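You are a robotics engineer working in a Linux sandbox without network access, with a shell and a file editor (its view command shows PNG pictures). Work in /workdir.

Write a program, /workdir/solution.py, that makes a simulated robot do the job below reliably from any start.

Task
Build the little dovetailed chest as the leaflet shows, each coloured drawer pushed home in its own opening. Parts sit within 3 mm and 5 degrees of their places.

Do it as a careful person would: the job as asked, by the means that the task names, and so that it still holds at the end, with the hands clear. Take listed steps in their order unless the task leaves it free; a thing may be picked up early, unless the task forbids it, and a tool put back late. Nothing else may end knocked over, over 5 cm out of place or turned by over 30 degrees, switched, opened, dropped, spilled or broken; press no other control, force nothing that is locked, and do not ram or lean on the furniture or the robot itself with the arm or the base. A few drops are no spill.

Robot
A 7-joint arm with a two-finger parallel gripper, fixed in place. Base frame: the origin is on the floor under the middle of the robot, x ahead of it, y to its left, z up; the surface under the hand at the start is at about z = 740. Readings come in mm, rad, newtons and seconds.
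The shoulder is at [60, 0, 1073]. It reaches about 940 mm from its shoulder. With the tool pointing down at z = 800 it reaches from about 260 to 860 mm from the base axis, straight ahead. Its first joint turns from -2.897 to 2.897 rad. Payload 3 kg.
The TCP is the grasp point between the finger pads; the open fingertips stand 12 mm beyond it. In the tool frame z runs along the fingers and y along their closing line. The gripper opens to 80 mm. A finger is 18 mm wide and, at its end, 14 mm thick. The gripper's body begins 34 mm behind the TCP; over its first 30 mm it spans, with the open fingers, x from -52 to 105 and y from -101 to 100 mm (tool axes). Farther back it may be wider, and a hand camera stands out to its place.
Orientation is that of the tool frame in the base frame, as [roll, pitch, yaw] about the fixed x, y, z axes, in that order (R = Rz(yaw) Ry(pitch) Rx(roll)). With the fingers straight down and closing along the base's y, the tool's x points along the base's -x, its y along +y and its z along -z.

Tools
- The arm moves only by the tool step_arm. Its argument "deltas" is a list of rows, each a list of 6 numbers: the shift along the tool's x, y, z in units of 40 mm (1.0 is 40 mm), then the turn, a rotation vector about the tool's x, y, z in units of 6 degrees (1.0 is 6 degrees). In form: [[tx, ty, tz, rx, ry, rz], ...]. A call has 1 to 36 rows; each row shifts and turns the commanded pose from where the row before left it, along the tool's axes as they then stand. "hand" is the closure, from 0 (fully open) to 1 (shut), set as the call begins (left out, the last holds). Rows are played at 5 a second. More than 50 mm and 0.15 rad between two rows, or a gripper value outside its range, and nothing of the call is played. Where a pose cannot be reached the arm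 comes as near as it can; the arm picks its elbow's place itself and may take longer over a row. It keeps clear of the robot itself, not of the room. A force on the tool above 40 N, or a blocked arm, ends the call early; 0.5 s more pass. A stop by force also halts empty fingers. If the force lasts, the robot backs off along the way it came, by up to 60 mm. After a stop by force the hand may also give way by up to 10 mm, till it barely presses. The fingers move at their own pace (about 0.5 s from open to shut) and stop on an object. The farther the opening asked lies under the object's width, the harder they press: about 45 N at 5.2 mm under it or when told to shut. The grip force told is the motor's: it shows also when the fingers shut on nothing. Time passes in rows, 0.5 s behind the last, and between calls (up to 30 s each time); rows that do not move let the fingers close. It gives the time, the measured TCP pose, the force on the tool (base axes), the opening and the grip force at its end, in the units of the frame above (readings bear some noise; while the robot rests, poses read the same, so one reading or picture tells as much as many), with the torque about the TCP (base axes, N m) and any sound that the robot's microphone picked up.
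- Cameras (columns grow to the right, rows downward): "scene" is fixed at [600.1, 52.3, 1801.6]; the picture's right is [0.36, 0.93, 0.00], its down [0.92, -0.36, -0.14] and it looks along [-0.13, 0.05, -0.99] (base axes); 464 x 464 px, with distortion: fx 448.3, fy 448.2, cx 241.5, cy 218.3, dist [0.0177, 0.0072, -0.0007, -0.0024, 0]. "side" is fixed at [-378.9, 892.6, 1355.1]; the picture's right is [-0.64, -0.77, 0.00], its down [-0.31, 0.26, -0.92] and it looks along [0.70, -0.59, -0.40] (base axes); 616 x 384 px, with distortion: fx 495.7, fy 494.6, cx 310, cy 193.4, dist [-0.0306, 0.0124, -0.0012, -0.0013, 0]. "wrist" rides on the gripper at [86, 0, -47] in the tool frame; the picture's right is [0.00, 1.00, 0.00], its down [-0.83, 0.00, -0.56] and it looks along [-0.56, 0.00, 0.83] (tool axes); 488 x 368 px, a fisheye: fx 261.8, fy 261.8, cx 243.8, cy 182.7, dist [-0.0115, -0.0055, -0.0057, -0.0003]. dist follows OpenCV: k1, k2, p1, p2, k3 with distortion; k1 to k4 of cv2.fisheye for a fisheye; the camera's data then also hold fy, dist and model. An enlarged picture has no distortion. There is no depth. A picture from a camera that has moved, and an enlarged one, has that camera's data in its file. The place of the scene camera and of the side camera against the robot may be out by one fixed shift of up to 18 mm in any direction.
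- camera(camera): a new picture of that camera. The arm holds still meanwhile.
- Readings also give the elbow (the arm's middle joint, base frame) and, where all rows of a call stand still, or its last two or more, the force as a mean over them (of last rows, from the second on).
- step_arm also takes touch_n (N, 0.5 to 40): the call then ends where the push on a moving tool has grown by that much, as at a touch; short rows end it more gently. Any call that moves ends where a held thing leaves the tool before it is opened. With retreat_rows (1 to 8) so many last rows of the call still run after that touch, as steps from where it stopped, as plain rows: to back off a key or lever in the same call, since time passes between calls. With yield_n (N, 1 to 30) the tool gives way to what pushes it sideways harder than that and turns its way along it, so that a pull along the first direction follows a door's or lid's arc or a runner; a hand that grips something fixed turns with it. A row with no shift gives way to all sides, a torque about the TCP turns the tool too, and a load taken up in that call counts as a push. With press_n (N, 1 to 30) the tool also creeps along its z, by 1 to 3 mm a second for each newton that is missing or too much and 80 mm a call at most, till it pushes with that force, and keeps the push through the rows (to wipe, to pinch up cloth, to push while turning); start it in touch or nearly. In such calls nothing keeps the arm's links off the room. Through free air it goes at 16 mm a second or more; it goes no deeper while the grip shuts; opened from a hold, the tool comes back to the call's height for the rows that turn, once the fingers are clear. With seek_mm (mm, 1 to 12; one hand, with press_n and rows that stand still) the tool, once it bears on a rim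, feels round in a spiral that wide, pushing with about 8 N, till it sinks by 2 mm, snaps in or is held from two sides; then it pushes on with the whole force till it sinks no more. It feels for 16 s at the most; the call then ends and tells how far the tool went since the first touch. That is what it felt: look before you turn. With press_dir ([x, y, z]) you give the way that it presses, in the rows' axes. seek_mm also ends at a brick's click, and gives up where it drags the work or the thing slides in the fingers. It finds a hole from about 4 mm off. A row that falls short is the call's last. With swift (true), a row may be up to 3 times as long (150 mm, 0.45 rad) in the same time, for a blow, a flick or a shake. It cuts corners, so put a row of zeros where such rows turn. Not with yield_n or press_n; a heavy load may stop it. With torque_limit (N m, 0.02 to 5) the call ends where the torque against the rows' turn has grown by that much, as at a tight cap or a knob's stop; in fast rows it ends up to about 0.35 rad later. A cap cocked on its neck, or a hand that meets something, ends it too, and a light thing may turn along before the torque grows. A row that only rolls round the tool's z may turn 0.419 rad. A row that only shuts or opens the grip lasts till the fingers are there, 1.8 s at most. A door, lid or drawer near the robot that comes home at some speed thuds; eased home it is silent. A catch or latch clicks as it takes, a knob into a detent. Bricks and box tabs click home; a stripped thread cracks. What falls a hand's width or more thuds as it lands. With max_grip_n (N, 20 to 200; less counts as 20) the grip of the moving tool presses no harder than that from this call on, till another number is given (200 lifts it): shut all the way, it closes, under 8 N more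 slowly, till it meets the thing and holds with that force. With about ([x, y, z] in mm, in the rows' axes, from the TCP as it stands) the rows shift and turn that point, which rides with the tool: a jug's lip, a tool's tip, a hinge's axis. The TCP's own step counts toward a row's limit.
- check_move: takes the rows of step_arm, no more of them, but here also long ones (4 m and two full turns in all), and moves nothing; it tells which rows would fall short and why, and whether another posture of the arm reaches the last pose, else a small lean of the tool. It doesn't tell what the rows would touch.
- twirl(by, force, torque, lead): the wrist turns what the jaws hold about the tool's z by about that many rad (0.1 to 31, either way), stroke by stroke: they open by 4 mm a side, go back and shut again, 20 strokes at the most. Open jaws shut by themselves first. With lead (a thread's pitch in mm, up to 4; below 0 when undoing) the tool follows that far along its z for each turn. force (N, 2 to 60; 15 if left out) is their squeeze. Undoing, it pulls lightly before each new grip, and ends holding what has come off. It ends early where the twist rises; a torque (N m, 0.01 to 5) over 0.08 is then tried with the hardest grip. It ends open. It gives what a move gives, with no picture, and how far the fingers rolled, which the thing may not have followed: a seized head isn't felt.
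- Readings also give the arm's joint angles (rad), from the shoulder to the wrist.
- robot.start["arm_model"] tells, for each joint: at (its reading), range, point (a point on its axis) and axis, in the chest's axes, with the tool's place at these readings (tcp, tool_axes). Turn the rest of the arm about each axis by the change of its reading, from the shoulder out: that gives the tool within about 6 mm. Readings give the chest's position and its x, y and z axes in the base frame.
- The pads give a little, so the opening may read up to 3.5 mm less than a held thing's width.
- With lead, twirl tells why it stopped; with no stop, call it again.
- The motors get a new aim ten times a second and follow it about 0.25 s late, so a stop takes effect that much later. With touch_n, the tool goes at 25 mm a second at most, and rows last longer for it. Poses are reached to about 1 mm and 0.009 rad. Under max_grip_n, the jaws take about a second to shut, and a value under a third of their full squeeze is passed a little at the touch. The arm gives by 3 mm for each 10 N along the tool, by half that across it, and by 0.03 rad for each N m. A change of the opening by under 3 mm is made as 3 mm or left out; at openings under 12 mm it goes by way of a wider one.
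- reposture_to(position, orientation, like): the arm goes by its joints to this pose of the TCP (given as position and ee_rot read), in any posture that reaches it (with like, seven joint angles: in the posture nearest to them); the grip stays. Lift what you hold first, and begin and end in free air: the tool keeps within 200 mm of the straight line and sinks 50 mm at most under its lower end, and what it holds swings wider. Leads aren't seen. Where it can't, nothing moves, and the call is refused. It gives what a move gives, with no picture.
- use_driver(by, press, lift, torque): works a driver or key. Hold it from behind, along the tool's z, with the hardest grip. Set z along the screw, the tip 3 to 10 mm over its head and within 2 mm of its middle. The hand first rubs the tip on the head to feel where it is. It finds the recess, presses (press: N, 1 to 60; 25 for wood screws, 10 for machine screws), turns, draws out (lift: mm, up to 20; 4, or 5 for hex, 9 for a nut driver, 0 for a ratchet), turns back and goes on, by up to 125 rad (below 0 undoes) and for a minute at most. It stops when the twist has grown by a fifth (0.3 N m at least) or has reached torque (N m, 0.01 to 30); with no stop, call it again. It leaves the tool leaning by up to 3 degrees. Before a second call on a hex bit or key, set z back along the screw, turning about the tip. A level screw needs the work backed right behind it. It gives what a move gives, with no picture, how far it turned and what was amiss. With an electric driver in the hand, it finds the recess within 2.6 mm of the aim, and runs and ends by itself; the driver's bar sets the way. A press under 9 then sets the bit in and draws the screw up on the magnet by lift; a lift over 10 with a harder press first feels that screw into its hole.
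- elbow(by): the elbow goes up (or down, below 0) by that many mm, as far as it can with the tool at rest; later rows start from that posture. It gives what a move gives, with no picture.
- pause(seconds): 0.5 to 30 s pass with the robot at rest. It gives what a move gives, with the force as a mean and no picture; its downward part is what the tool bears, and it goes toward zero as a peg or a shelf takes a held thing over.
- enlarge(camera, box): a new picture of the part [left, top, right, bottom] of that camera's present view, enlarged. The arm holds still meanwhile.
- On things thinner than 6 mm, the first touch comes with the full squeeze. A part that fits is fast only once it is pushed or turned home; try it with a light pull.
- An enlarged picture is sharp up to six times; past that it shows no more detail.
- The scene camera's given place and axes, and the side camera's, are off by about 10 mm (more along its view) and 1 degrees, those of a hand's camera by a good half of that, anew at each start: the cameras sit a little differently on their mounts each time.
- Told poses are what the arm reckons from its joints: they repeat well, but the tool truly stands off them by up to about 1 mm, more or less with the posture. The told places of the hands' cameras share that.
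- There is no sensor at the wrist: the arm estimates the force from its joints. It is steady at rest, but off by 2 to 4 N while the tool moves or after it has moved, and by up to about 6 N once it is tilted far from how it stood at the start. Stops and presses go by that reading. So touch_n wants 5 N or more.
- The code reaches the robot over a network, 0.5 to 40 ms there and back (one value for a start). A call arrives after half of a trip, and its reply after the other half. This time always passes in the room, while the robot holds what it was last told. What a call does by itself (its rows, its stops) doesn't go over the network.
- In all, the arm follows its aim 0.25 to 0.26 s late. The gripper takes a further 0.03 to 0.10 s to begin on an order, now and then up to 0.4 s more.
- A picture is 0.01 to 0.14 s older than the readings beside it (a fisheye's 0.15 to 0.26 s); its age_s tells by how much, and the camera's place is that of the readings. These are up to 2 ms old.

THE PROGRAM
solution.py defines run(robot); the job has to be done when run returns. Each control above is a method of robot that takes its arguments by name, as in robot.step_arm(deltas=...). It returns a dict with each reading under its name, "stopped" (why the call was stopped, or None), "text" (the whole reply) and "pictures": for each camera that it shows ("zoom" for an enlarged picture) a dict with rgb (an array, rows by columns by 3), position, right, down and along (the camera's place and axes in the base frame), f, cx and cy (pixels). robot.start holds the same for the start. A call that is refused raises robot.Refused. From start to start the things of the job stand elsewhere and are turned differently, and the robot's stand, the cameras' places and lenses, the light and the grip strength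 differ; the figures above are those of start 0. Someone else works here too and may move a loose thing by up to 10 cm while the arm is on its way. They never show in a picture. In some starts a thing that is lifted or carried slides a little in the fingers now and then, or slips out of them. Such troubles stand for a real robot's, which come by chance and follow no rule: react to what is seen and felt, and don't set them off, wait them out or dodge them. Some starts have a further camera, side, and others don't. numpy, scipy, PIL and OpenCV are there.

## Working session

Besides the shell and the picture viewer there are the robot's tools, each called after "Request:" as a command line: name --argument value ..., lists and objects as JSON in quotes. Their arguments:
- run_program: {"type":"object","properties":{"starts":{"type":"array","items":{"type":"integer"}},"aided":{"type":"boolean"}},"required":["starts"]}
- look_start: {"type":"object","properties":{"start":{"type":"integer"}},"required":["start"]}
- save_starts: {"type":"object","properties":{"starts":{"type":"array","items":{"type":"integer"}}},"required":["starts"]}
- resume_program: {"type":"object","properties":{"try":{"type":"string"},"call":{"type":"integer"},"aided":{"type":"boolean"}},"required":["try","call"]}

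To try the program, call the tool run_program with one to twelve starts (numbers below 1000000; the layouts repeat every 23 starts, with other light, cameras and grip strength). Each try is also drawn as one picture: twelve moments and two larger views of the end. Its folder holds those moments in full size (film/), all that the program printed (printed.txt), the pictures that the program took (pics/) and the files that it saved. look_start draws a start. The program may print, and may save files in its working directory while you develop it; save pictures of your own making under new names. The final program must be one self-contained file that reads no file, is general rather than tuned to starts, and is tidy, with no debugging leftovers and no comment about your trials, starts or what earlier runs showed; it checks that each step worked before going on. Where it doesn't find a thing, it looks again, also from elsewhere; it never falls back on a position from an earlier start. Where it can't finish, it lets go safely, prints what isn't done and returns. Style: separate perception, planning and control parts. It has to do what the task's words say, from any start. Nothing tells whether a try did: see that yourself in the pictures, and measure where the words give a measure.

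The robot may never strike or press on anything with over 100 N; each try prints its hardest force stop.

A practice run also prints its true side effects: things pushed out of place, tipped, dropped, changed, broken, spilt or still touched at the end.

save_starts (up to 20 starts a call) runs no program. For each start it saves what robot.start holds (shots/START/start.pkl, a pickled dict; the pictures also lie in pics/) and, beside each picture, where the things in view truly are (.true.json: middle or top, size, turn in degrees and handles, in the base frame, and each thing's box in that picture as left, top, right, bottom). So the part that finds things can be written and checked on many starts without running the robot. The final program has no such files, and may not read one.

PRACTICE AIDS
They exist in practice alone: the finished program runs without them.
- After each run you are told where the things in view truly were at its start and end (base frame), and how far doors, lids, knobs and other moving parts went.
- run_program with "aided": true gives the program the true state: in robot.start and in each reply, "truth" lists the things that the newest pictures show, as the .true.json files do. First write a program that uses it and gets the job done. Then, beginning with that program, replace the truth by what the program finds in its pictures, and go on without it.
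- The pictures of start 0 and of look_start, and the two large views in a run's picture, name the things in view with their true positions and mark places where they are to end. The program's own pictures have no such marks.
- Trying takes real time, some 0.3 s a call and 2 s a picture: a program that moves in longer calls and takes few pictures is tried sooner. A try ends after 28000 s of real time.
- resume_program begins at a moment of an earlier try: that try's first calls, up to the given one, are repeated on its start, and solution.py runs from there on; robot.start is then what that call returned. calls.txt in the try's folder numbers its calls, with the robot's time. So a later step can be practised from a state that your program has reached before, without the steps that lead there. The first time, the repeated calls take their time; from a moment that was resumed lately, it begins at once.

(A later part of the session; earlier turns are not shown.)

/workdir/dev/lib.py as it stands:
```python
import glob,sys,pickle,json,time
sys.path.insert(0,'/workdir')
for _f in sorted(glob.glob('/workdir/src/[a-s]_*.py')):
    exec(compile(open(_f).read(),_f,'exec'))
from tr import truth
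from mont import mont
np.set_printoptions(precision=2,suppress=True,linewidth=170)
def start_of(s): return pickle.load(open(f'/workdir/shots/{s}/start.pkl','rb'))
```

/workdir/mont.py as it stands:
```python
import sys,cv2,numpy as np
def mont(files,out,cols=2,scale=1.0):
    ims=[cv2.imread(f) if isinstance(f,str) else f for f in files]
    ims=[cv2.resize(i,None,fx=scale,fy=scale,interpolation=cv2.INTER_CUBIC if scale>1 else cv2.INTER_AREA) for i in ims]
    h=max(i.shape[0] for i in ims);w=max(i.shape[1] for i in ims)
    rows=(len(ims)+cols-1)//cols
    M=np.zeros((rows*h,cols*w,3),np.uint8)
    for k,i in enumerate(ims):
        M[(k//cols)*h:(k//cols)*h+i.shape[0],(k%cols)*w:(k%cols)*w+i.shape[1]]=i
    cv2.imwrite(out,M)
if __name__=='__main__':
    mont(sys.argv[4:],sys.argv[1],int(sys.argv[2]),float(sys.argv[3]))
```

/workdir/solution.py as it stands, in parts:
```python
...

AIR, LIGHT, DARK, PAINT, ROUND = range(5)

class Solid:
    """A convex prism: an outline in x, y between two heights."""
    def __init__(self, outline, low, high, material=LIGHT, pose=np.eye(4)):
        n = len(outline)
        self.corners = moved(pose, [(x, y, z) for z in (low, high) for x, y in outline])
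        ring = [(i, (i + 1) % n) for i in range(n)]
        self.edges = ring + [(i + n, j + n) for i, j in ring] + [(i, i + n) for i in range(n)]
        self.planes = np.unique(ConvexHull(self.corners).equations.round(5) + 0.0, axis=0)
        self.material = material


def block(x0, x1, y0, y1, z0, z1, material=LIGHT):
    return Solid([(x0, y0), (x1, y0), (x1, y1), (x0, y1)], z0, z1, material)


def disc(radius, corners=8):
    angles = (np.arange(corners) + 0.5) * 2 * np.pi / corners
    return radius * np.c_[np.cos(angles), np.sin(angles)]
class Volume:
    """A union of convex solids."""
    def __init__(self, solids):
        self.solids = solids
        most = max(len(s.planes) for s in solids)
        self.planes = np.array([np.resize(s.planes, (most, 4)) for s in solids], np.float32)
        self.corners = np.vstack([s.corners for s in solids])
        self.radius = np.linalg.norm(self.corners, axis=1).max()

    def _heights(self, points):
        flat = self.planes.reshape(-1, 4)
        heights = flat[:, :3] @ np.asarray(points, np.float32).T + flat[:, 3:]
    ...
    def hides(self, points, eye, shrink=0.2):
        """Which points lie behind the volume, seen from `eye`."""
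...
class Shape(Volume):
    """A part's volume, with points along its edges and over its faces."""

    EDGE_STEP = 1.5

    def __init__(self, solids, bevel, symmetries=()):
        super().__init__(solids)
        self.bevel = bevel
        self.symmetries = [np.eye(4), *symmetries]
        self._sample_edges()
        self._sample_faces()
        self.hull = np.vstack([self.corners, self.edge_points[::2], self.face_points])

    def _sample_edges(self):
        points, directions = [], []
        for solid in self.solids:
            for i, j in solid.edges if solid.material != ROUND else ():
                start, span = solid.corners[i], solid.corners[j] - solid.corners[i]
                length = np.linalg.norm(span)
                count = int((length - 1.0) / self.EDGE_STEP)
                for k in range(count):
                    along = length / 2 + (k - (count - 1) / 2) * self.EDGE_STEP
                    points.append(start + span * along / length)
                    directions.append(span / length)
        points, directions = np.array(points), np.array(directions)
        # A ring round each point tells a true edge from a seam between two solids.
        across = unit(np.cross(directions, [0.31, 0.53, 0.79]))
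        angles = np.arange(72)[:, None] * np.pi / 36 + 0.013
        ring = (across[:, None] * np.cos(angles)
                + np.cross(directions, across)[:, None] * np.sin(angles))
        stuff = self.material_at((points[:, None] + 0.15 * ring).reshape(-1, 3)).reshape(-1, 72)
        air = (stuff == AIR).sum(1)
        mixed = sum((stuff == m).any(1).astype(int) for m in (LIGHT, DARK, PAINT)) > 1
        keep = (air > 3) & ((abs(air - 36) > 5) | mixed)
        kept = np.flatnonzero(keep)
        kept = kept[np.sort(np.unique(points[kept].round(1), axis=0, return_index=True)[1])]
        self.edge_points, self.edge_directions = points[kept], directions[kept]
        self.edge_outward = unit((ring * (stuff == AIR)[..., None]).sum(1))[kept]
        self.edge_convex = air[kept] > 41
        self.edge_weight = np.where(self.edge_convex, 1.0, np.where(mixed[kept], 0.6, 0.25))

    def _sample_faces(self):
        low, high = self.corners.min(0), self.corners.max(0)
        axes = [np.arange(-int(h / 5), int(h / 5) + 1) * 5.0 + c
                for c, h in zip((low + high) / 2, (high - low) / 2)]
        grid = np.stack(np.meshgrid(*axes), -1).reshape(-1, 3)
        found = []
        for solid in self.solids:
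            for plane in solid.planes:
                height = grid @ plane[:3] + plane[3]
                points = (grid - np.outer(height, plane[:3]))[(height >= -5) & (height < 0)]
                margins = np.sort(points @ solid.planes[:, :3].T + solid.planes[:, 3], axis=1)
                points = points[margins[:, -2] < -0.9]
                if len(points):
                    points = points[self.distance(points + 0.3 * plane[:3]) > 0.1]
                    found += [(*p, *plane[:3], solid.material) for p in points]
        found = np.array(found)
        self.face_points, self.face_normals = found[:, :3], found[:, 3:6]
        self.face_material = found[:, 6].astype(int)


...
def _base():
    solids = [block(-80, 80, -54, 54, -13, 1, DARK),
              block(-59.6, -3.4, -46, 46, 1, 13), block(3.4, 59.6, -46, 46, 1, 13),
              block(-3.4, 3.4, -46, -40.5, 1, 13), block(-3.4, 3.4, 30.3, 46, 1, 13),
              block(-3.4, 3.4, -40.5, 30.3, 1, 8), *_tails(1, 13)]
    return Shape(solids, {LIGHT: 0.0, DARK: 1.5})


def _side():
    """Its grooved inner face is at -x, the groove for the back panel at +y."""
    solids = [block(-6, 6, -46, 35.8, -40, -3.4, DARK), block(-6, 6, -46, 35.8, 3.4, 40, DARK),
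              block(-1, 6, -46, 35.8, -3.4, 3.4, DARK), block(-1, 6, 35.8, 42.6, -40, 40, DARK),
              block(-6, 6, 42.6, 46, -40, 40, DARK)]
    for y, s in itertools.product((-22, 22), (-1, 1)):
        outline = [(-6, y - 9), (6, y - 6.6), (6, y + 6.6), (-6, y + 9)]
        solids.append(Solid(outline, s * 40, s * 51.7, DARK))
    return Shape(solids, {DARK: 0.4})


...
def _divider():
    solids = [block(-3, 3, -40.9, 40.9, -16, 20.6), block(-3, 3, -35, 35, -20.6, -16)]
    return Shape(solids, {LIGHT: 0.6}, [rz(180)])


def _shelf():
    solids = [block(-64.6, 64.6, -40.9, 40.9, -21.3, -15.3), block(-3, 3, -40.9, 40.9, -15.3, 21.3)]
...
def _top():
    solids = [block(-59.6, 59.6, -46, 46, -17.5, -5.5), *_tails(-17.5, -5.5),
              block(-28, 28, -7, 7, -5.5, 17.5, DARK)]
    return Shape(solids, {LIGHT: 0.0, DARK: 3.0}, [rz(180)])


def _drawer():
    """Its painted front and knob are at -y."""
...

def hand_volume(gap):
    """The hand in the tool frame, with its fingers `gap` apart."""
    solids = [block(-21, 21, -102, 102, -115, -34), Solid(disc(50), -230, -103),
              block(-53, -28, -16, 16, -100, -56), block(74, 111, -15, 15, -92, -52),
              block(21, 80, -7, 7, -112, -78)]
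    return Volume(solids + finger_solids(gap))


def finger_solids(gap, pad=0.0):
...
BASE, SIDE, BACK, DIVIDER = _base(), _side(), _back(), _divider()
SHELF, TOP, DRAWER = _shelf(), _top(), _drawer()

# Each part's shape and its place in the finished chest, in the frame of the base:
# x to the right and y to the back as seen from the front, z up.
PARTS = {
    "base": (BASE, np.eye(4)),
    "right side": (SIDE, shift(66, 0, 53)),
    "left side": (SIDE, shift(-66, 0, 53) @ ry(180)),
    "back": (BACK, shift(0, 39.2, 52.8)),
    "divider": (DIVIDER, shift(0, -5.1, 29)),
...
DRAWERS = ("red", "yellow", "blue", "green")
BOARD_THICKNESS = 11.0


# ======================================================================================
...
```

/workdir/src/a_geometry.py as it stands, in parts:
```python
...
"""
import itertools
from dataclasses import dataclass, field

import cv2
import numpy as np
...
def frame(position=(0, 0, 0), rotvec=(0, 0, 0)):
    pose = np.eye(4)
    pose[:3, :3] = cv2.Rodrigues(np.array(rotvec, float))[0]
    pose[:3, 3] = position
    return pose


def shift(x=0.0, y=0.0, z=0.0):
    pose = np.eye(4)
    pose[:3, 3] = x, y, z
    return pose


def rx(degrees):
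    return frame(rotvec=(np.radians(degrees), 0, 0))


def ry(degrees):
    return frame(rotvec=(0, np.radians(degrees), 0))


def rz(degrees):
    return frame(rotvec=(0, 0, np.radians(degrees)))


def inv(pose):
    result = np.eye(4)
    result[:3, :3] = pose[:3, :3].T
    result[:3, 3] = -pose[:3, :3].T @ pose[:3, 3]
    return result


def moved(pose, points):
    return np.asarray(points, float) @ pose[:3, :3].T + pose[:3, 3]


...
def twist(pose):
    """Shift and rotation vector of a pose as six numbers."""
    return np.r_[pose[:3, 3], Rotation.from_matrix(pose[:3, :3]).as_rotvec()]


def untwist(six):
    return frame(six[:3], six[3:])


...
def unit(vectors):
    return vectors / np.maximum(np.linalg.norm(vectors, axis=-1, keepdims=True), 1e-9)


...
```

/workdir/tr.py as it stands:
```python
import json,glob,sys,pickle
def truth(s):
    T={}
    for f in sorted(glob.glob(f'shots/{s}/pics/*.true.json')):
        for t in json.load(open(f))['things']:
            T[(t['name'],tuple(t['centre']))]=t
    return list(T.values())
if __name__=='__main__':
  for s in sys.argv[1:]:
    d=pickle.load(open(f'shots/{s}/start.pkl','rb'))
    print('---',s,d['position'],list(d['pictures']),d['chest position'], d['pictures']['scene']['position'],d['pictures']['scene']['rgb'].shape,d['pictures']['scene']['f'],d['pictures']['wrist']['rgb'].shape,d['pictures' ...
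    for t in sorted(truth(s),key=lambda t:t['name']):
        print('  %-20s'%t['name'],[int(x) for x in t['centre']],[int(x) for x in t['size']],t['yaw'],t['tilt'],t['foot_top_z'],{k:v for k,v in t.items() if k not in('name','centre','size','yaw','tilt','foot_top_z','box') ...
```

View /workdir/v/a.png

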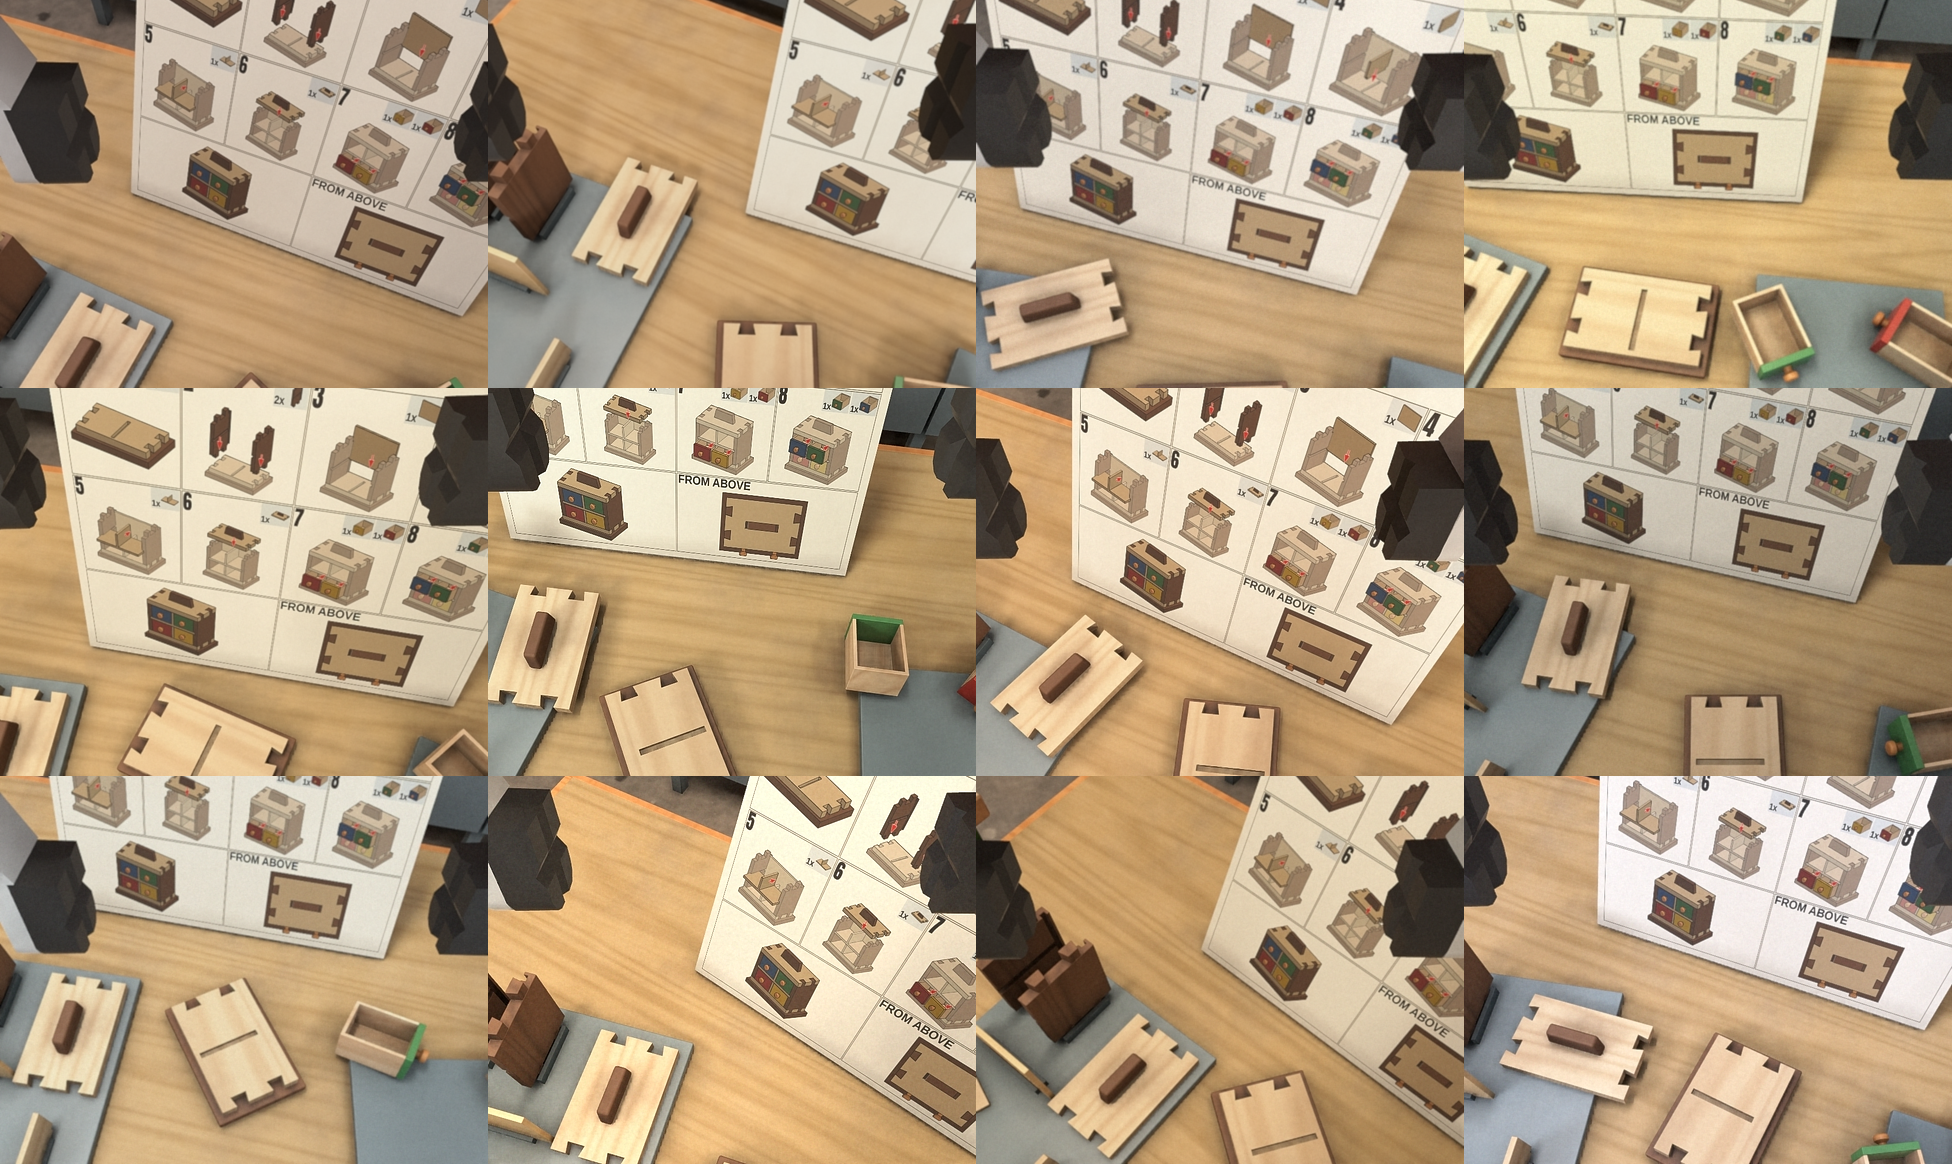

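```bash
cd /workdir
python3 - <<'E'
s=open('src/a_geometry.py').read()
s=s.replace('import itertools\nfrom dataclasses import dataclass, field\n','import itertools\nfrom dataclasses import dataclass\nfrom functools import lru_cache\n')
s+='''

def spaced(indices, most):
    """At most `most` of the indices, evenly spread."""
    return indices[np.linspace(0, len(indices) - 1, min(most, len(indices))).astype(int)]
'''
open('src/a_geometry.py','w').write(s)
s=open('src/b_models.py').read()
s=s.replace('AIR, LIGHT, DARK, PAINT, ROUND = range(5)','AIR, LIGHT, DARK, PAINT, ROUND, GREY, PAPER = range(7)')
s=s.replace('''        self.corners = np.vstack([s.corners for s in solids])
        self.radius = np.linalg.norm(self.corners, axis=1).max()
''','''        self.corners = np.vstack([s.corners for s in solids])
        self.low, self.high = self.corners.min(0), self.corners.max(0)
        self.radius = np.linalg.norm(self.corners, axis=1).max()
        self.wire = np.unique(np.vstack([s.wire() for s in solids]).round(2), axis=0)
''')
s=s.replace('''        self.material = material


def block''','''        self.material = material

    def wire(self, step=3.0):
        """Points along all its edges."""
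        ends = [(self.corners[i], self.corners[j]) for i, j in self.edges]
        return np.vstack([np.linspace(a, b, 2 + int(np.linalg.norm(b - a) / step)) for a, b in ends])


def block''')
s=s.replace('''    """A part's volume, with points along its edges and over its faces."""

    EDGE_STEP = 1.5

    def __init__(self, solids, bevel, symmetries=()):
        super().__init__(solids)
        self.bevel = bevel
        self.symmetries = [np.eye(4), *symmetries]
        self._sample_edges()
        self._sample_faces()
        self.hull = np.vstack([self.corners, self.edge_points[::2], self.face_points])

    def _sample_edges(self):
''','''    """A thing's volume, with points along its edges and over its faces.

    `symmetries` are turns that leave it the same, `lookalikes` turns that nearly do.
    """

    def __init__(self, solids, bevels, symmetries=(), lookalikes=(), step=1.5):
        super().__init__(solids)
        self.symmetries = [np.eye(4), *symmetries]
        self.lookalikes = [np.eye(4), *lookalikes]
        self._sample_edges(step, bevels)
        self._sample_faces(3 * step)

    def _sample_edges(self, step, bevels):
''')
s=s.replace('self.EDGE_STEP','step')
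s=s.replace('''        self.edge_points, self.edge_directions = points[kept], directions[kept]
        self.edge_outward = unit((ring * (stuff == AIR)[..., None]).sum(1))[kept]
        self.edge_convex = air[kept] > 41
        self.edge_weight = np.where(self.edge_convex, 1.0, np.where(mixed[kept], 0.6, 0.25))

    def _sample_faces(self):
        low, high = self.corners.min(0), self.corners.max(0)
        axes = [np.arange(-int(h / 5), int(h / 5) + 1) * 5.0 + c
                for c, h in zip((low + high) / 2, (high - low) / 2)]
''','''        convex = air[kept] > 41
        outward = unit((ring * (stuff == AIR)[..., None]).sum(1))[kept]
        bevel = np.array([bevels.get(m, 0.0) for m in stuff[kept].max(1)]) * convex
        self.edge_points = points[kept] - 0.3 * bevel[:, None] * outward
        self.edge_directions = directions[kept]
        self.edge_weight = np.where(convex, 1.0, np.where(mixed[kept], 0.6, 0.25)) / (1 + bevel ** 2 / 2)

    def _sample_faces(self, step):
        axes = [np.arange(-int(h / step), int(h / step) + 1) * step + c
                for c, h in zip((self.low + self.high) / 2, (self.high - self.low) / 2)]
''')
s=s.replace('(height >= -5)','(height >= -step)')
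s=s.replace("return Shape(solids, {LIGHT: 0.0, DARK: 1.5})","return Shape(solids, {DARK: 1.5}, lookalikes=[rz(180)])")
s=s.replace("return Shape(solids, {DARK: 0.4})","return Shape(solids, {DARK: 0.4}, lookalikes=[rx(180), ry(180), rz(180)])")
s=s.replace("""    return Shape(solids, {LIGHT: 0.6}, [rz(180)])


def _shelf""","""    return Shape(solids, {LIGHT: 0.6}, [rz(180)], [rx(180)])


def _shelf""")
s=s.replace("{LIGHT: 0.0, DARK: 3.0}","{DARK: 3.0}")
s=s.replace('''def hand_volume(gap):''','''def _board(width, depth):
    solid = block(-width / 2, width / 2, -depth / 2, depth / 2, -5.5, 5.5, GREY)
    return Shape([solid], {}, [rz(180)], step=4)


def _leaflet():
    """It stands like a tent, with its print towards -y."""
    outline = [(-96.5, -132.5), (96.5, -132.5), (37.5, 132.5)]
    return Shape([Solid(outline, -210, 210, PAPER, rz(90) @ rx(90))], {}, step=6)


@lru_cache(maxsize=None)
def hand_volume(gap):''')
s=s.replace('''SHELF, TOP, DRAWER = _shelf(), _top(), _drawer()
''','''SHELF, TOP, DRAWER = _shelf(), _top(), _drawer()
FIXTURES = {"leaflet": _leaflet(), "carcase board": _board(250, 300), "drawer board": _board(210, 270)}
''')
s=s.replace('BOARD_THICKNESS = 11.0\n','BOARD_THICKNESS = 11.0\nTABLE = 740.0\n')
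open('src/b_models.py','w').write(s)
E
cat > src/c_views.py <<'E'


# ======================================================================================
# Perception: pictures, and the fit of models to their edges
# ======================================================================================

class Node:
    """A pose that pictures may correct, held to `prior` within `spread` (mm, degrees)."""

    def __init__(self, local, spread=(1e3,) * 6, parent=None):
        self.parent = parent
        self.expect(local, spread)

    def expect(self, local, spread):
        self.local = self.prior = local
        self.spread = np.r_[spread[:3], np.radians(spread[3:])]

    @property
    def pose(self):
        return self.local if self.parent is None else self.parent.pose @ self.local


class Body(Node):
    """A thing on the bench, a part of the chest (a child of the base) or a held part."""

    def __init__(self, name, shape, pose):
        super().__init__(pose)
        self.name, self.shape, self.held = name, shape, False


class View:
    """An enlarged (so undistorted) picture of the hand's camera."""

    TOOL_SPREAD = (0.3, 0.3, 0.3, 0.06, 0.06, 0.06)

    def __init__(self, picture, tool, gap, mount, tint=None):
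        self.tool, self.mount = Node(tool, self.TOOL_SPREAD), mount
        self.fingers = Volume([*finger_solids(gap, 0.5), block(-22, 22, -103, 103, -115, -33)])
        self.focal, self.centre = picture["f"], np.array([picture["cx"], picture["cy"]])
        self.image = cv2.GaussianBlur(picture["rgb"].astype(np.float32), (0, 0), 0.7)
        self.size = np.array(self.image.shape[1::-1])
        self.tint = tint
        self.clues = None

    @property
    def camera(self):
        return self.tool.local @ self.mount.local

    def pose_of(self, body):
        return self.tool.local @ body.local if body.held else body.pose

    def pixels(self, points):
        """Pixels of points given in the camera's frame."""
        return points[..., :2] / np.maximum(points[..., 2:], 1.0) * self.focal + self.centre

    def shows(self, points, others=()):
        """Which points (in the base frame) lie in the picture with nothing before them."""
        eye = self.camera[:3, 3]
        pixels = self.pixels(moved(inv(self.camera), points))
        shown = ((pixels > 3) & (pixels < self.size - 4)).all(1)
        covers = [(self.fingers, self.tool.local, -1.0)]
        covers += [(other.shape, self.pose_of(other), 0.0) for other in others]
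        for volume, pose, shrink in covers:
            back = inv(pose)
            shown[shown] = ~volume.hides(moved(back, points[shown]), moved(back, eye), shrink)
        return shown

    def lines(self, shape, pose, chosen):
        """Edge points in the camera's frame, their pixels and their directions in the picture."""
        relative = inv(self.camera) @ pose
        points = moved(relative, shape.edge_points[chosen])
        pixels = self.pixels(points)
        ahead = self.pixels(points + 0.1 * shape.edge_directions[chosen] @ relative[:3, :3].T)
        return points, pixels, unit(ahead - pixels)

    def open_edges(self, shape, pose):
        """The edge points that the shape itself does not hide, nor show end on."""
        eye = moved(inv(pose), self.camera[:3, 3])
        slant = abs((unit(shape.edge_points - eye) * shape.edge_directions).sum(1))
        return np.flatnonzero((slant < 0.96) & ~shape.hides(shape.edge_points, eye, 0.3))

    def nearest_edges(self, pixels, along, span, pitch):
        """Distance along the normal to the likeliest edge, its strength, and the normal."""
        normals = along[:, ::-1] * [-1, 1]
        steps = np.arange(-span - 1, span + 1.01, 0.5)
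        across = pixels[:, None] + normals[:, None] * steps[:, None]
        profile = 0
        for part in (-0.4, -0.2, 0, 0.2, 0.4):
            at = (across + (part * pitch[:, None] * along)[:, None]).astype(np.float32)
            profile += cv2.remap(self.image, at, None, cv2.INTER_CUBIC,
                                 borderMode=cv2.BORDER_REPLICATE) / 5
        slope = np.linalg.norm(profile[:, 2:] - profile[:, :-2], axis=2)
        contrast = slope / (profile[:, 1:-1].mean(2) + 60)
        before, middle, after = slope[:, :-2], slope[:, 1:-1], slope[:, 2:]
        steps, contrast = steps[2:-2], contrast[:, 1:-1]
        merit = np.minimum(contrast, 0.1) * np.exp(-(steps / span) ** 2)
        merit *= (middle >= before) & (middle > after)
        best = np.arange(len(pixels)), merit.argmax(1)
        bend = np.minimum(before[best] - 2 * middle[best] + after[best], -1e-6)
        offsets = steps[best[1]] + np.clip(0.25 * (before[best] - after[best]) / bend, -0.5, 0.5)
        strength = np.clip((contrast[best] - 0.012) / 0.05, 0, 1) * (merit[best] > 0)
        return offsets, strength, normals


def fit_edges(views, bodies, others=(), spans=(6, 4, 3, 2, 2), also=()):
    """Move the bodies (and the nodes `also`) till their edges lie on those in the views.

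    `spans` are the distances in pixels within which edges are looked for, round by round.
    """
    nodes = [*bodies, *also, *(view.tool for view in views)]
    column = {id(node): 6 * k for k, node in enumerate(nodes)}
    shown = {}
    for turn, span in enumerate(spans):
        stiffness = np.concatenate([node.spread for node in nodes]) ** -2.0
        normal = np.diag(stiffness)
        pull = -stiffness * np.concatenate([twist(inv(n.prior) @ n.local) for n in nodes])
        for view, body in itertools.product(views, bodies):
            pose, key = view.pose_of(body), (id(view), id(body))
            if turn % 3 == 0:
                chosen = view.open_edges(body.shape, pose)
                rest = [other for other in (*bodies, *others) if other is not body]
                shown[key] = chosen[view.shows(moved(pose, body.shape.edge_points[chosen]), rest)]
            if len(shown[key]) < 5:
                continue
            points, pixels, along = view.lines(body.shape, pose, shown[key])
            scale = view.focal / points[:, 2]
            offsets, strength, normals = view.nearest_edges(pixels, along, span,
                                                            np.clip(1.5 * scale, 3, 12))
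            noise = np.hypot(0.25 * span, 0.1 * scale)
            weight = strength * body.shape.edge_weight[shown[key]] / (6 * noise ** 2)
            weight /= (1 + (offsets / (1.5 * noise)) ** 2) ** 2
            slope = np.c_[normals, -(normals * points[:, :2]).sum(1) / points[:, 2]] * scale[:, None]
            chain = [(body, pose, 1), (view.mount, view.camera, -1)]
            if not body.held:
                chain.append((view.tool, view.tool.local, -1))
            if body.parent is not None:
                chain.append((body.parent, body.parent.pose, 1))
            jacobian = np.zeros((len(points), len(pull)))
            for node, node_pose, sign in chain:
                if id(node) in column:
                    into = inv(node_pose) @ view.camera
                    push, at = slope @ into[:3, :3].T, column[id(node)]
                    jacobian[:, at:at + 6] = sign * np.c_[push, np.cross(moved(into, points), push)]
            normal += jacobian.T @ (jacobian * weight[:, None])
            pull += jacobian.T @ (offsets * weight)
        damping = np.tile([0.02] * 3 + [50.0] * 3, len(nodes))
        for node, step in zip(nodes, np.linalg.solve(normal + np.diag(damping), pull).reshape(-1, 6)):
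            node.local = node.local @ untwist(step)
E
cat >> dev/lib.py <<'E'
NAMES={'chest base':'base','chest back panel':'back','chest divider':'divider','chest shelf':'shelf','chest top':'top','red brad drawer':'red','yellow brad drawer':'yellow','blue brad drawer':'blue','green brad drawer':'green','chest leaflet':'leaflet'}
def true_bodies(things):
    out={}
    for t in things:
        n=NAMES.get(t['name'],t['name']);P=shift(*t['centre'])@rz(t['yaw'])
        if n=='chest side':
            n='left side' if t['tilt']>90 else 'right side'
            if t['tilt']>90: P=P@rx(180)
        if n=='carcase board': P[2,3]=745.5
        out[n]=Body(n,PARTS[n][0] if n in PARTS else FIXTURES[n],P);out[n].tilt=t['tilt']%180
    return out
def told_mount(pic,tool):
    C=frame(pic['position']);C[:3,:3]=Rotation.from_matrix(np.array([pic['right'],pic['down'],pic['along']]).T).as_matrix()
    return inv(tool)@C
def survey_of(s):
    st,L=pickle.load(open(glob.glob(f'/workdir/runs/01[23]_start{s}/survey.pkl')[0],'rb'))
    m=Node(told_mount(L[0][1],L[0][0]),(5,5,5,.7,.7,.7))
    return st,[View(z,P,80,m) for P,z in L],m
SURVEYS=list(range(18))+[19,21]
def overlay(view,bodies,others=(),k=2):
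    im=cv2.resize(np.clip(view.image,0,255).astype(np.uint8)[...,::-1],None,fx=k,fy=k,interpolation=cv2.INTER_CUBIC)
    for b in bodies:
        P=view.pose_of(b);c=view.open_edges(b.shape,P);c=c[view.shows(moved(P,b.shape.edge_points[c]),[o for o in (*bodies,*others) if o is not b])]
        if not len(c): continue
        pts,px,al=view.lines(b.shape,P,c);o,s,n=view.nearest_edges(px,al,2,np.full(len(c),4.))
        for u,oo,ss in zip(px,o,s): cv2.circle(im,tuple(((u*k+(k-1)/2)*16).astype(int)),10,(0,255,0) if ss>.3 and abs(oo)<1 else (255,0,255),-1,cv2.LINE_AA,4)
    return im
E
cat > dev/t2.py <<'E'
exec(open('/workdir/dev/lib.py').read())
D={}
for s in SURVEYS:
    st,V,m=survey_of(s);B=true_bodies(truth(s));t=time.time()
    for b in B.values(): b.expect(b.local,(.5,.5,.5,.3+b.tilt,.3+b.tilt,.4))
    fit_edges(V,list(B.values()),spans=(12,12,10,8,8,6,6,4,3,2,2),also=[m])
    x=twist(inv(m.prior)@m.local);print(s,x[:3],np.degrees(x[3:]),round(time.time()-t,1))
    D[s]=(V,B)
    if s==0: mont([overlay(v,list(B.values())) for v in V],'/workdir/v/a.png',3,.66)
pickle.dump(D,open('/workdir/dev/fitted.pkl','wb'))
E
python3 dev/t2.py
```

```text
0 [ 2.05 -0.56 -5.76] [-0.23 -0.68  0.15] 1.1
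1 [ 7.46  2.53 -2.07] [ 0.12  0.24 -0.09] 1.2
2 [-1.47  4.31  8.08] [ 0.36 -0.    0.04] 1.1
3 [ 1.23  0.08 -3.23] [ 0.16 -0.22 -0.48] 1.2
4 [2.61 1.93 1.86] [0.05 0.63 0.36] 1.2
5 [-1.38  4.71  1.26] [ 0.29  0.43 -0.32] 1.1
6 [-1.27 -0.1  -2.61] [-0.13  0.19 -0.4 ] 1.2
7 [-0.45 -4.2   3.48] [-0.18 -0.13  0.31] 1.0
8 [-4.54 -1.04 -1.1 ] [ 0.54 -0.1  -0.29] 1.1
9 [-1.59 -2.11  0.11] [ 0.46 -0.23  0.28] 1.2
10 [-3.64  1.09 -3.26] [ 0.61 -0.27 -0.11] 1.1
11 [-2.    2.99  0.77] [ 0.18  0.39 -0.14] 1.2
12 [ 5.09  0.73 -8.19] [ 0.53 -0.09 -0.39] 1.2
13 [ 6.23  3.88 -0.3 ] [-0.02 -0.31 -0.3 ] 1.2
14 [ 0.98 -3.07 -3.77] [0.22 0.51 0.02] 1.3
15 [ 2.43 -4.93 -2.42] [ 0.41 -0.   -0.38] 1.2
16 [0.55 2.33 5.07] [0.16 0.13 0.7 ] 1.2
17 [-1.98  3.3  -3.85] [0.54 0.   0.08] 1.2
19 [ 0.32  3.97 -4.15] [-0.16  0.03 -0.4 ] 1.1
21 [ 1.04 -2.16 10.57] [-0.28 -0.32  0.23] 1.1
```

View /workdir/v/a.png

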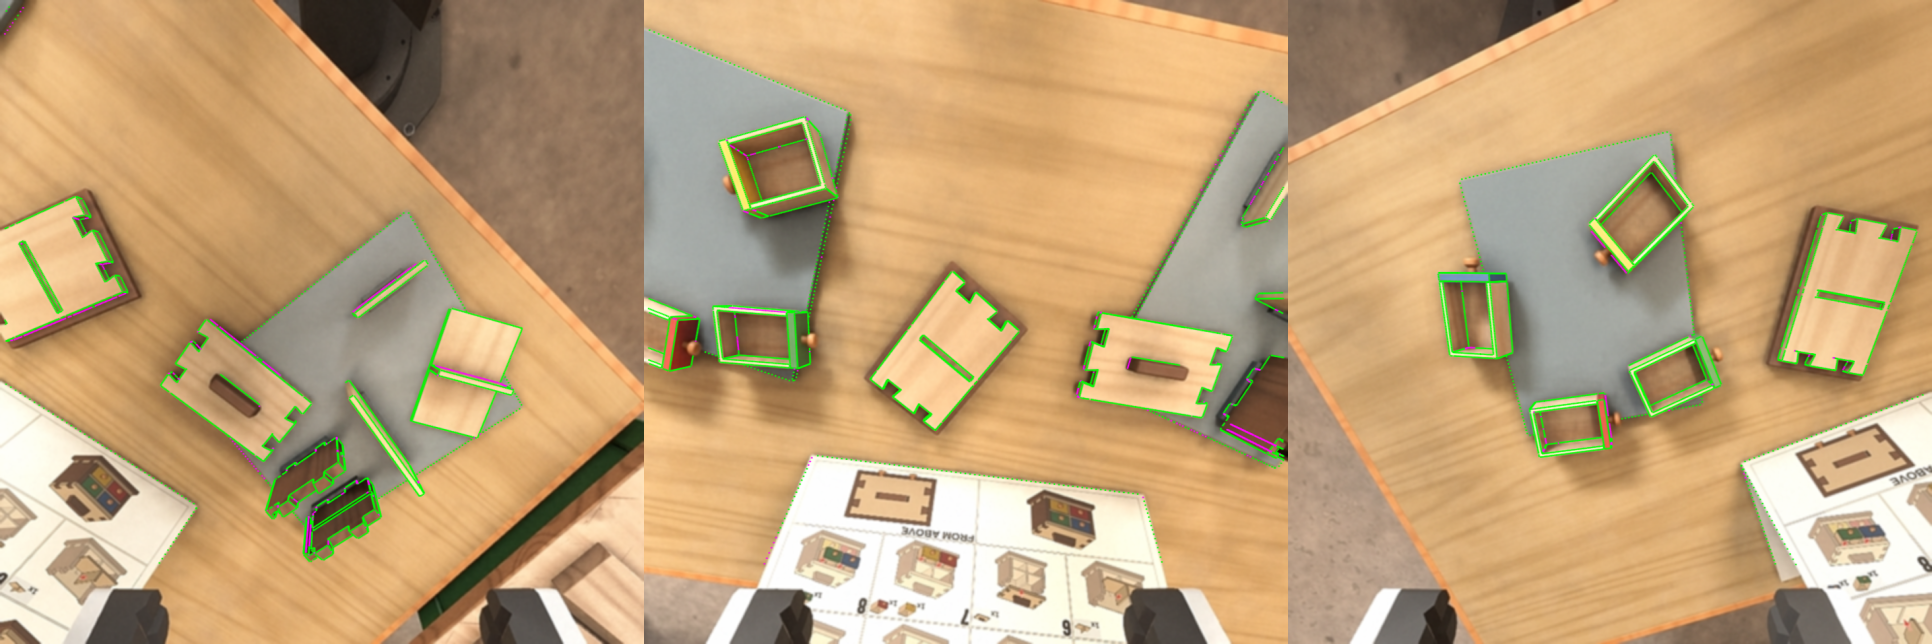

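```bash
cd /workdir && python3 - <<'E'
s=open('src/b_models.py').read()
s=s.replace('''        self.edge_points = points[kept] - 0.3 * bevel[:, None] * outward
        self.edge_directions = directions[kept]
''','''        self.edge_points, self.edge_directions = points[kept], directions[kept]
        self.edge_marks = points[kept] - 0.3 * bevel[:, None] * outward
''')
open('src/b_models.py','w').write(s)
s=open('src/c_views.py').read()
s=s.replace("points = moved(relative, shape.edge_points[chosen])","points = moved(relative, shape.edge_marks[chosen])")
s=s.replace("shape.hides(shape.edge_points, eye, 0.3)","shape.hides(shape.edge_points, eye, 0.1)")
open('src/c_views.py','w').write(s)
E
python3 dev/t2.py >/dev/null; cat > dev/t3.py <<'E'
exec(open('/workdir/dev/lib.py').read())
import matplotlib; matplotlib.use('Agg'); import matplotlib.pyplot as plt
D=pickle.load(open('/workdir/dev/fitted.pkl','rb'))
fig,ax=plt.subplots(1,3,figsize=(19,8));C={'table':'orange',LIGHT:'k',DARK:'m',GREY:'c',PAPER:'pink','red':'r','yellow':'y','blue':'b','green':'g'}
S={k:[] for k in C}
def feat(c):
    l=np.log(c+8.);return np.stack([l[...,0]-l[...,1],l[...,1]-l[...,2],l.mean(-1)],-1)
for s,(V,B) in D.items():
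    f=np.concatenate([feat(v.image[::4,::4]).reshape(-1,3) for v in V])
    t=np.median(f,0)
    for _ in range(5): t=np.median(f[np.linalg.norm((f-t)*[1,1,.2],axis=1)<.2],0)
    print(s,t)
    for v in V:
        F=feat(v.image);F[...,:2]-=t[:2];eye=v.camera[:3,3]
        def samp(W):
            px=v.pixels(moved(inv(v.camera),W)).round().astype(int);return F[px[:,1],px[:,0]]
        for b in B.values():
            W=moved(b.pose,b.shape.face_points);N=b.shape.face_normals@b.pose[:3,:3].T
            k=((unit(eye-W)*N).sum(1)>.3)&v.shows(W+N*.5,list(B.values()))
            for m in set(b.shape.face_material[k]):
                if m==ROUND: continue
                x=samp(W[k&(b.shape.face_material==m)]);S[b.name if m==PAINT else m].append(x[np.random.permutation(len(x))[:20]])
        W=B['base'].pose[:3,3]*[1,1,0]+np.c_[np.random.uniform(-130,130,(200,2)),np.full(200,740)]
        W=W[v.shows(W,list(B.values()))]
        S['table'].append(samp(W)[:40])
for k,c in C.items():
    x=np.concatenate(S[k]);print(k,len(x),np.median(x,0),np.percentile(x,5,0),np.percentile(x,95,0));x=x[np.random.permutation(len(x))[:1500]]
    ax[0].plot(x[:,0],x[:,1],'.',color=c,ms=2);ax[1].plot(x[:,1],x[:,2],'.',color=c,ms=2);ax[2].plot(x[:,0],x[:,2],'.',color=c,ms=2)
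for a in ax:a.grid()
plt.tight_layout();plt.savefig('/workdir/v/a.png',dpi=90)
E
python3 dev/t3.py
```

```text
Traceback (most recent call last):
  File "/workdir/dev/t3.py", line 2, in <module>
    import matplotlib; matplotlib.use('Agg'); import matplotlib.pyplot as plt
    ^^^^^^^^^^^^^^^^^
ModuleNotFoundError: No module named 'matplotlib'
```

View /workdir/v/a.png

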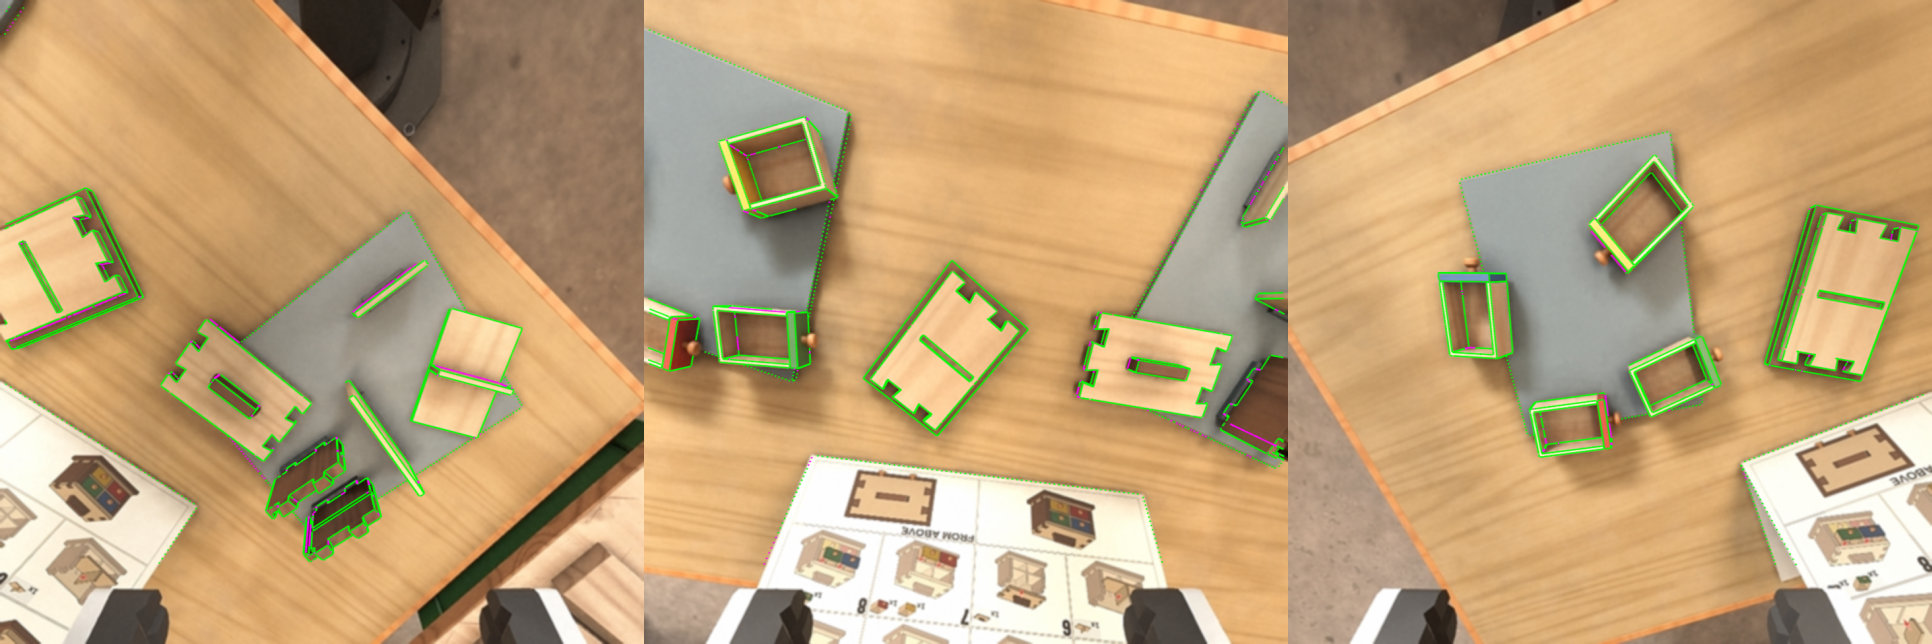

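```bash
cd /workdir && python3 - <<'E'
s=open('dev/t3.py').read()
s=s.replace("import matplotlib; matplotlib.use('Agg'); import matplotlib.pyplot as plt\n","")
s=s.replace("fig,ax=plt.subplots(1,3,figsize=(19,8));C={'table':'orange',LIGHT:'k',DARK:'m',GREY:'c',PAPER:'pink','red':'r','yellow':'y','blue':'b','green':'g'}","C={'table':(0,140,255),LIGHT:(0,0,0),DARK:(200,0,200),GREY:(200,200,0),PAPER:(170,170,170),'red':(0,0,255),'yellow':(0,200,220),'blue':(255,0,0),'green':(0,160,0)};im=np.full((600,1500,3),255,np.uint8)")
s=s.replace("    print(s,t)\n","    print(t,end='')\n")
s=s[:s.index("    ax[0].plot")]+'''    for p in x:
        for u,v in ((350+p[0]*300,300-p[1]*300),(1100+p[1]*400,600-(p[2]-3)*220)): cv2.circle(im,(int(u),int(v)),1,c,-1)
cv2.imwrite('/workdir/v/a.png',im)
'''
open('dev/t3.py','w').write(s)
E
python3 dev/t3.py
```

```text
[0.23 0.36 5.13][0.21 0.31 5.01][0.19 0.27 5.03][0.18 0.28 5.12][0.17 0.28 5.24][0.09 0.16 5.11][0.17 0.34 4.92][0.2  0.36 5.12][0.2  0.36 5.07][0.13 0.18 5.  ][0.23 0.36 5.06][0.11 0.1  4.8 ][0.07 0.08 5.06][0.2  0.29 5.17][0.2  0.3  5.14][0.22 0.38 5.15][0.07 0.1  4.94][0.23 0.39 5.01][0.2  0.34 5.02][0.18 0.24 5.1 ]table 2388 [0.01 0.02 5.09] [-0.02 -0.02  4.79] [0.1  0.23 5.29]
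1 7244 [-0.01 -0.07  5.07] [-0.12 -0.14  4.44] [0.11 0.16 5.44]
2 3387 [ 0.12 -0.03  4.4 ] [ 0.   -0.13  3.69] [0.23 0.18 4.92]
5 925 [-0.22 -0.29  5.01] [-0.26 -0.33  4.32] [-0.1  -0.08  5.27]
6 180 [-0.15 -0.24  5.35] [-0.23 -0.33  4.51] [ 0.01 -0.09  5.56]
red 726 [ 0.53 -0.14  4.76] [ 0.26 -0.23  3.95] [0.79 0.13 5.  ]
yellow 926 [0.01 0.43 5.09] [-0.17  0.11  4.27] [0.18 0.85 5.37]
blue 724 [-0.33 -0.48  4.85] [-0.48 -0.6   4.04] [-0.06 -0.18  5.12]
green 803 [-0.4   0.07  4.82] [-0.53 -0.03  4.1 ] [-0.18  0.35  5.11]
```

View /workdir/v/a.png

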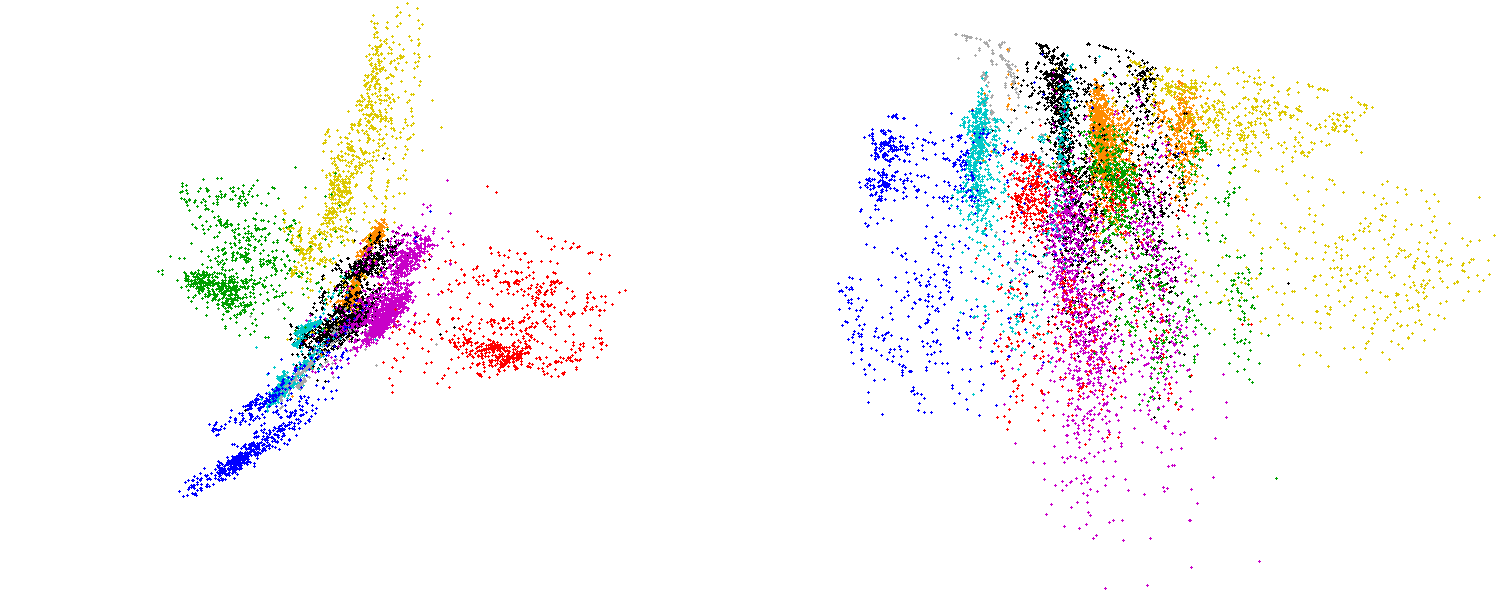

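```bash
cd /workdir && python3 - <<'E'
s=open('dev/t3.py').read()
a=s.index("    t=np.median(f,0)");b=s.index("    for v in V:\n        F=")
s=s[:a]+'''    def tint(f):
        t=np.median(f[f[:,1]>np.percentile(f[:,1],70)],0)
        for _ in range(5): t=np.median(f[np.linalg.norm((f-t)[:,:2],axis=1)<.05],0)
        return t
    t=tint(f);print(t,np.array([tint(feat(v.image[::4,::4]).reshape(-1,3))-t for v in V]).ravel())
'''+s[b:]
s=s.replace("350+p[0]*300,300-p[1]*300","350+p[0]*450,330-p[1]*450")
open('dev/t3.py','w').write(s)
E
python3 dev/t3.py
```

```text
[0.24 0.37 5.14] [ 0.01  0.01 -0.03  0.    0.    0.03 -0.01 -0.02  0.01]
[0.21 0.31 5.01] [-0.   -0.    0.04 -0.   -0.    0.    0.    0.01 -0.08]
[0.21 0.33 5.14] [-0.   -0.01  0.02 -0.    0.    0.    0.01  0.01 -0.05]
[0.18 0.29 5.12] [-0.   -0.    0.02 -0.   -0.   -0.03  0.    0.    0.  ]
[0.17 0.29 5.25] [ 0.    0.   -0.   -0.   -0.    0.02 -0.   -0.   -0.01]
[0.18 0.38 5.22] [ 0.    0.01 -0.   -0.   -0.    0.04 -0.   -0.   -0.02]
[0.17 0.35 4.94] [-0.   -0.01  0.04  0.   -0.    0.01  0.    0.01 -0.1 ]
[0.2  0.37 5.13] [-0.   -0.    0.01 -0.   -0.    0.08  0.    0.01 -0.13]
[0.2  0.36 5.08] [ 0.    0.    0.01 -0.   -0.   -0.01  0.   -0.    0.  ]
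[0.18 0.35 5.12] [-0.   -0.    0.02 -0.   -0.    0.02  0.    0.01 -0.06]
[0.23 0.37 5.07] [ 0.    0.01  0.07  0.    0.   -0.06 -0.   -0.01 -0.01]
[0.18 0.31 5.01] [ 0.   -0.    0.02 -0.   -0.   -0.01 -0.    0.   -0.01]
[0.17 0.3  5.19] [-0.   -0.    0.04 -0.   -0.   -0.03  0.    0.01 -0.03]
[0.2  0.29 5.19] [-0.   -0.01  0.06 -0.   -0.   -0.08  0.    0.01 -0.  ]
[0.2  0.31 5.16] [-0.    0.   -0.    0.    0.    0.07 -0.   -0.   -0.02]
[0.23 0.39 5.17] [ 0.    0.    0.04 -0.   -0.   -0.08 -0.   -0.   -0.01]
[0.16 0.31 5.11] [ 0.    0.01 -0.04 -0.   -0.   -0.03 -0.   -0.01  0.1 ]
[0.23 0.4  5.02] [-0.    0.   -0.02  0.   -0.   -0.03  0.    0.    0.06]
[0.21 0.36 5.04] [-0.01 -0.02 -0.01  0.    0.    0.04  0.01  0.01 -0.06]
[0.18 0.25 5.11] [ 0.    0.01 -0.11  0.    0.   -0.   -0.   -0.    0.04]
table 2393 [ 0.   -0.    5.09] [-0.02 -0.04  4.77] [0.02 0.03 5.28]
1 7244 [-0.03 -0.09  5.07] [-0.14 -0.16  4.44] [ 0.07 -0.01  5.44]
2 3387 [ 0.1  -0.07  4.41] [-0.02 -0.15  3.69] [0.18 0.02 4.91]
5 925 [-0.23 -0.31  5.01] [-0.26 -0.34  4.36] [-0.14 -0.21  5.27]
6 180 [-0.16 -0.25  5.36] [-0.24 -0.35  4.51] [ 0.02 -0.09  5.56]
red 726 [ 0.51 -0.17  4.76] [ 0.25 -0.25  3.97] [ 0.76 -0.03  5.01]
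yellow 926 [-0.02  0.35  5.08] [-0.18  0.09  4.26] [0.14 0.8  5.37]
blue 724 [-0.35 -0.53  4.84] [-0.51 -0.63  4.02] [-0.1  -0.27  5.12]
green 803 [-0.41  0.04  4.81] [-0.56 -0.05  4.11] [-0.17  0.18  5.1 ]
```

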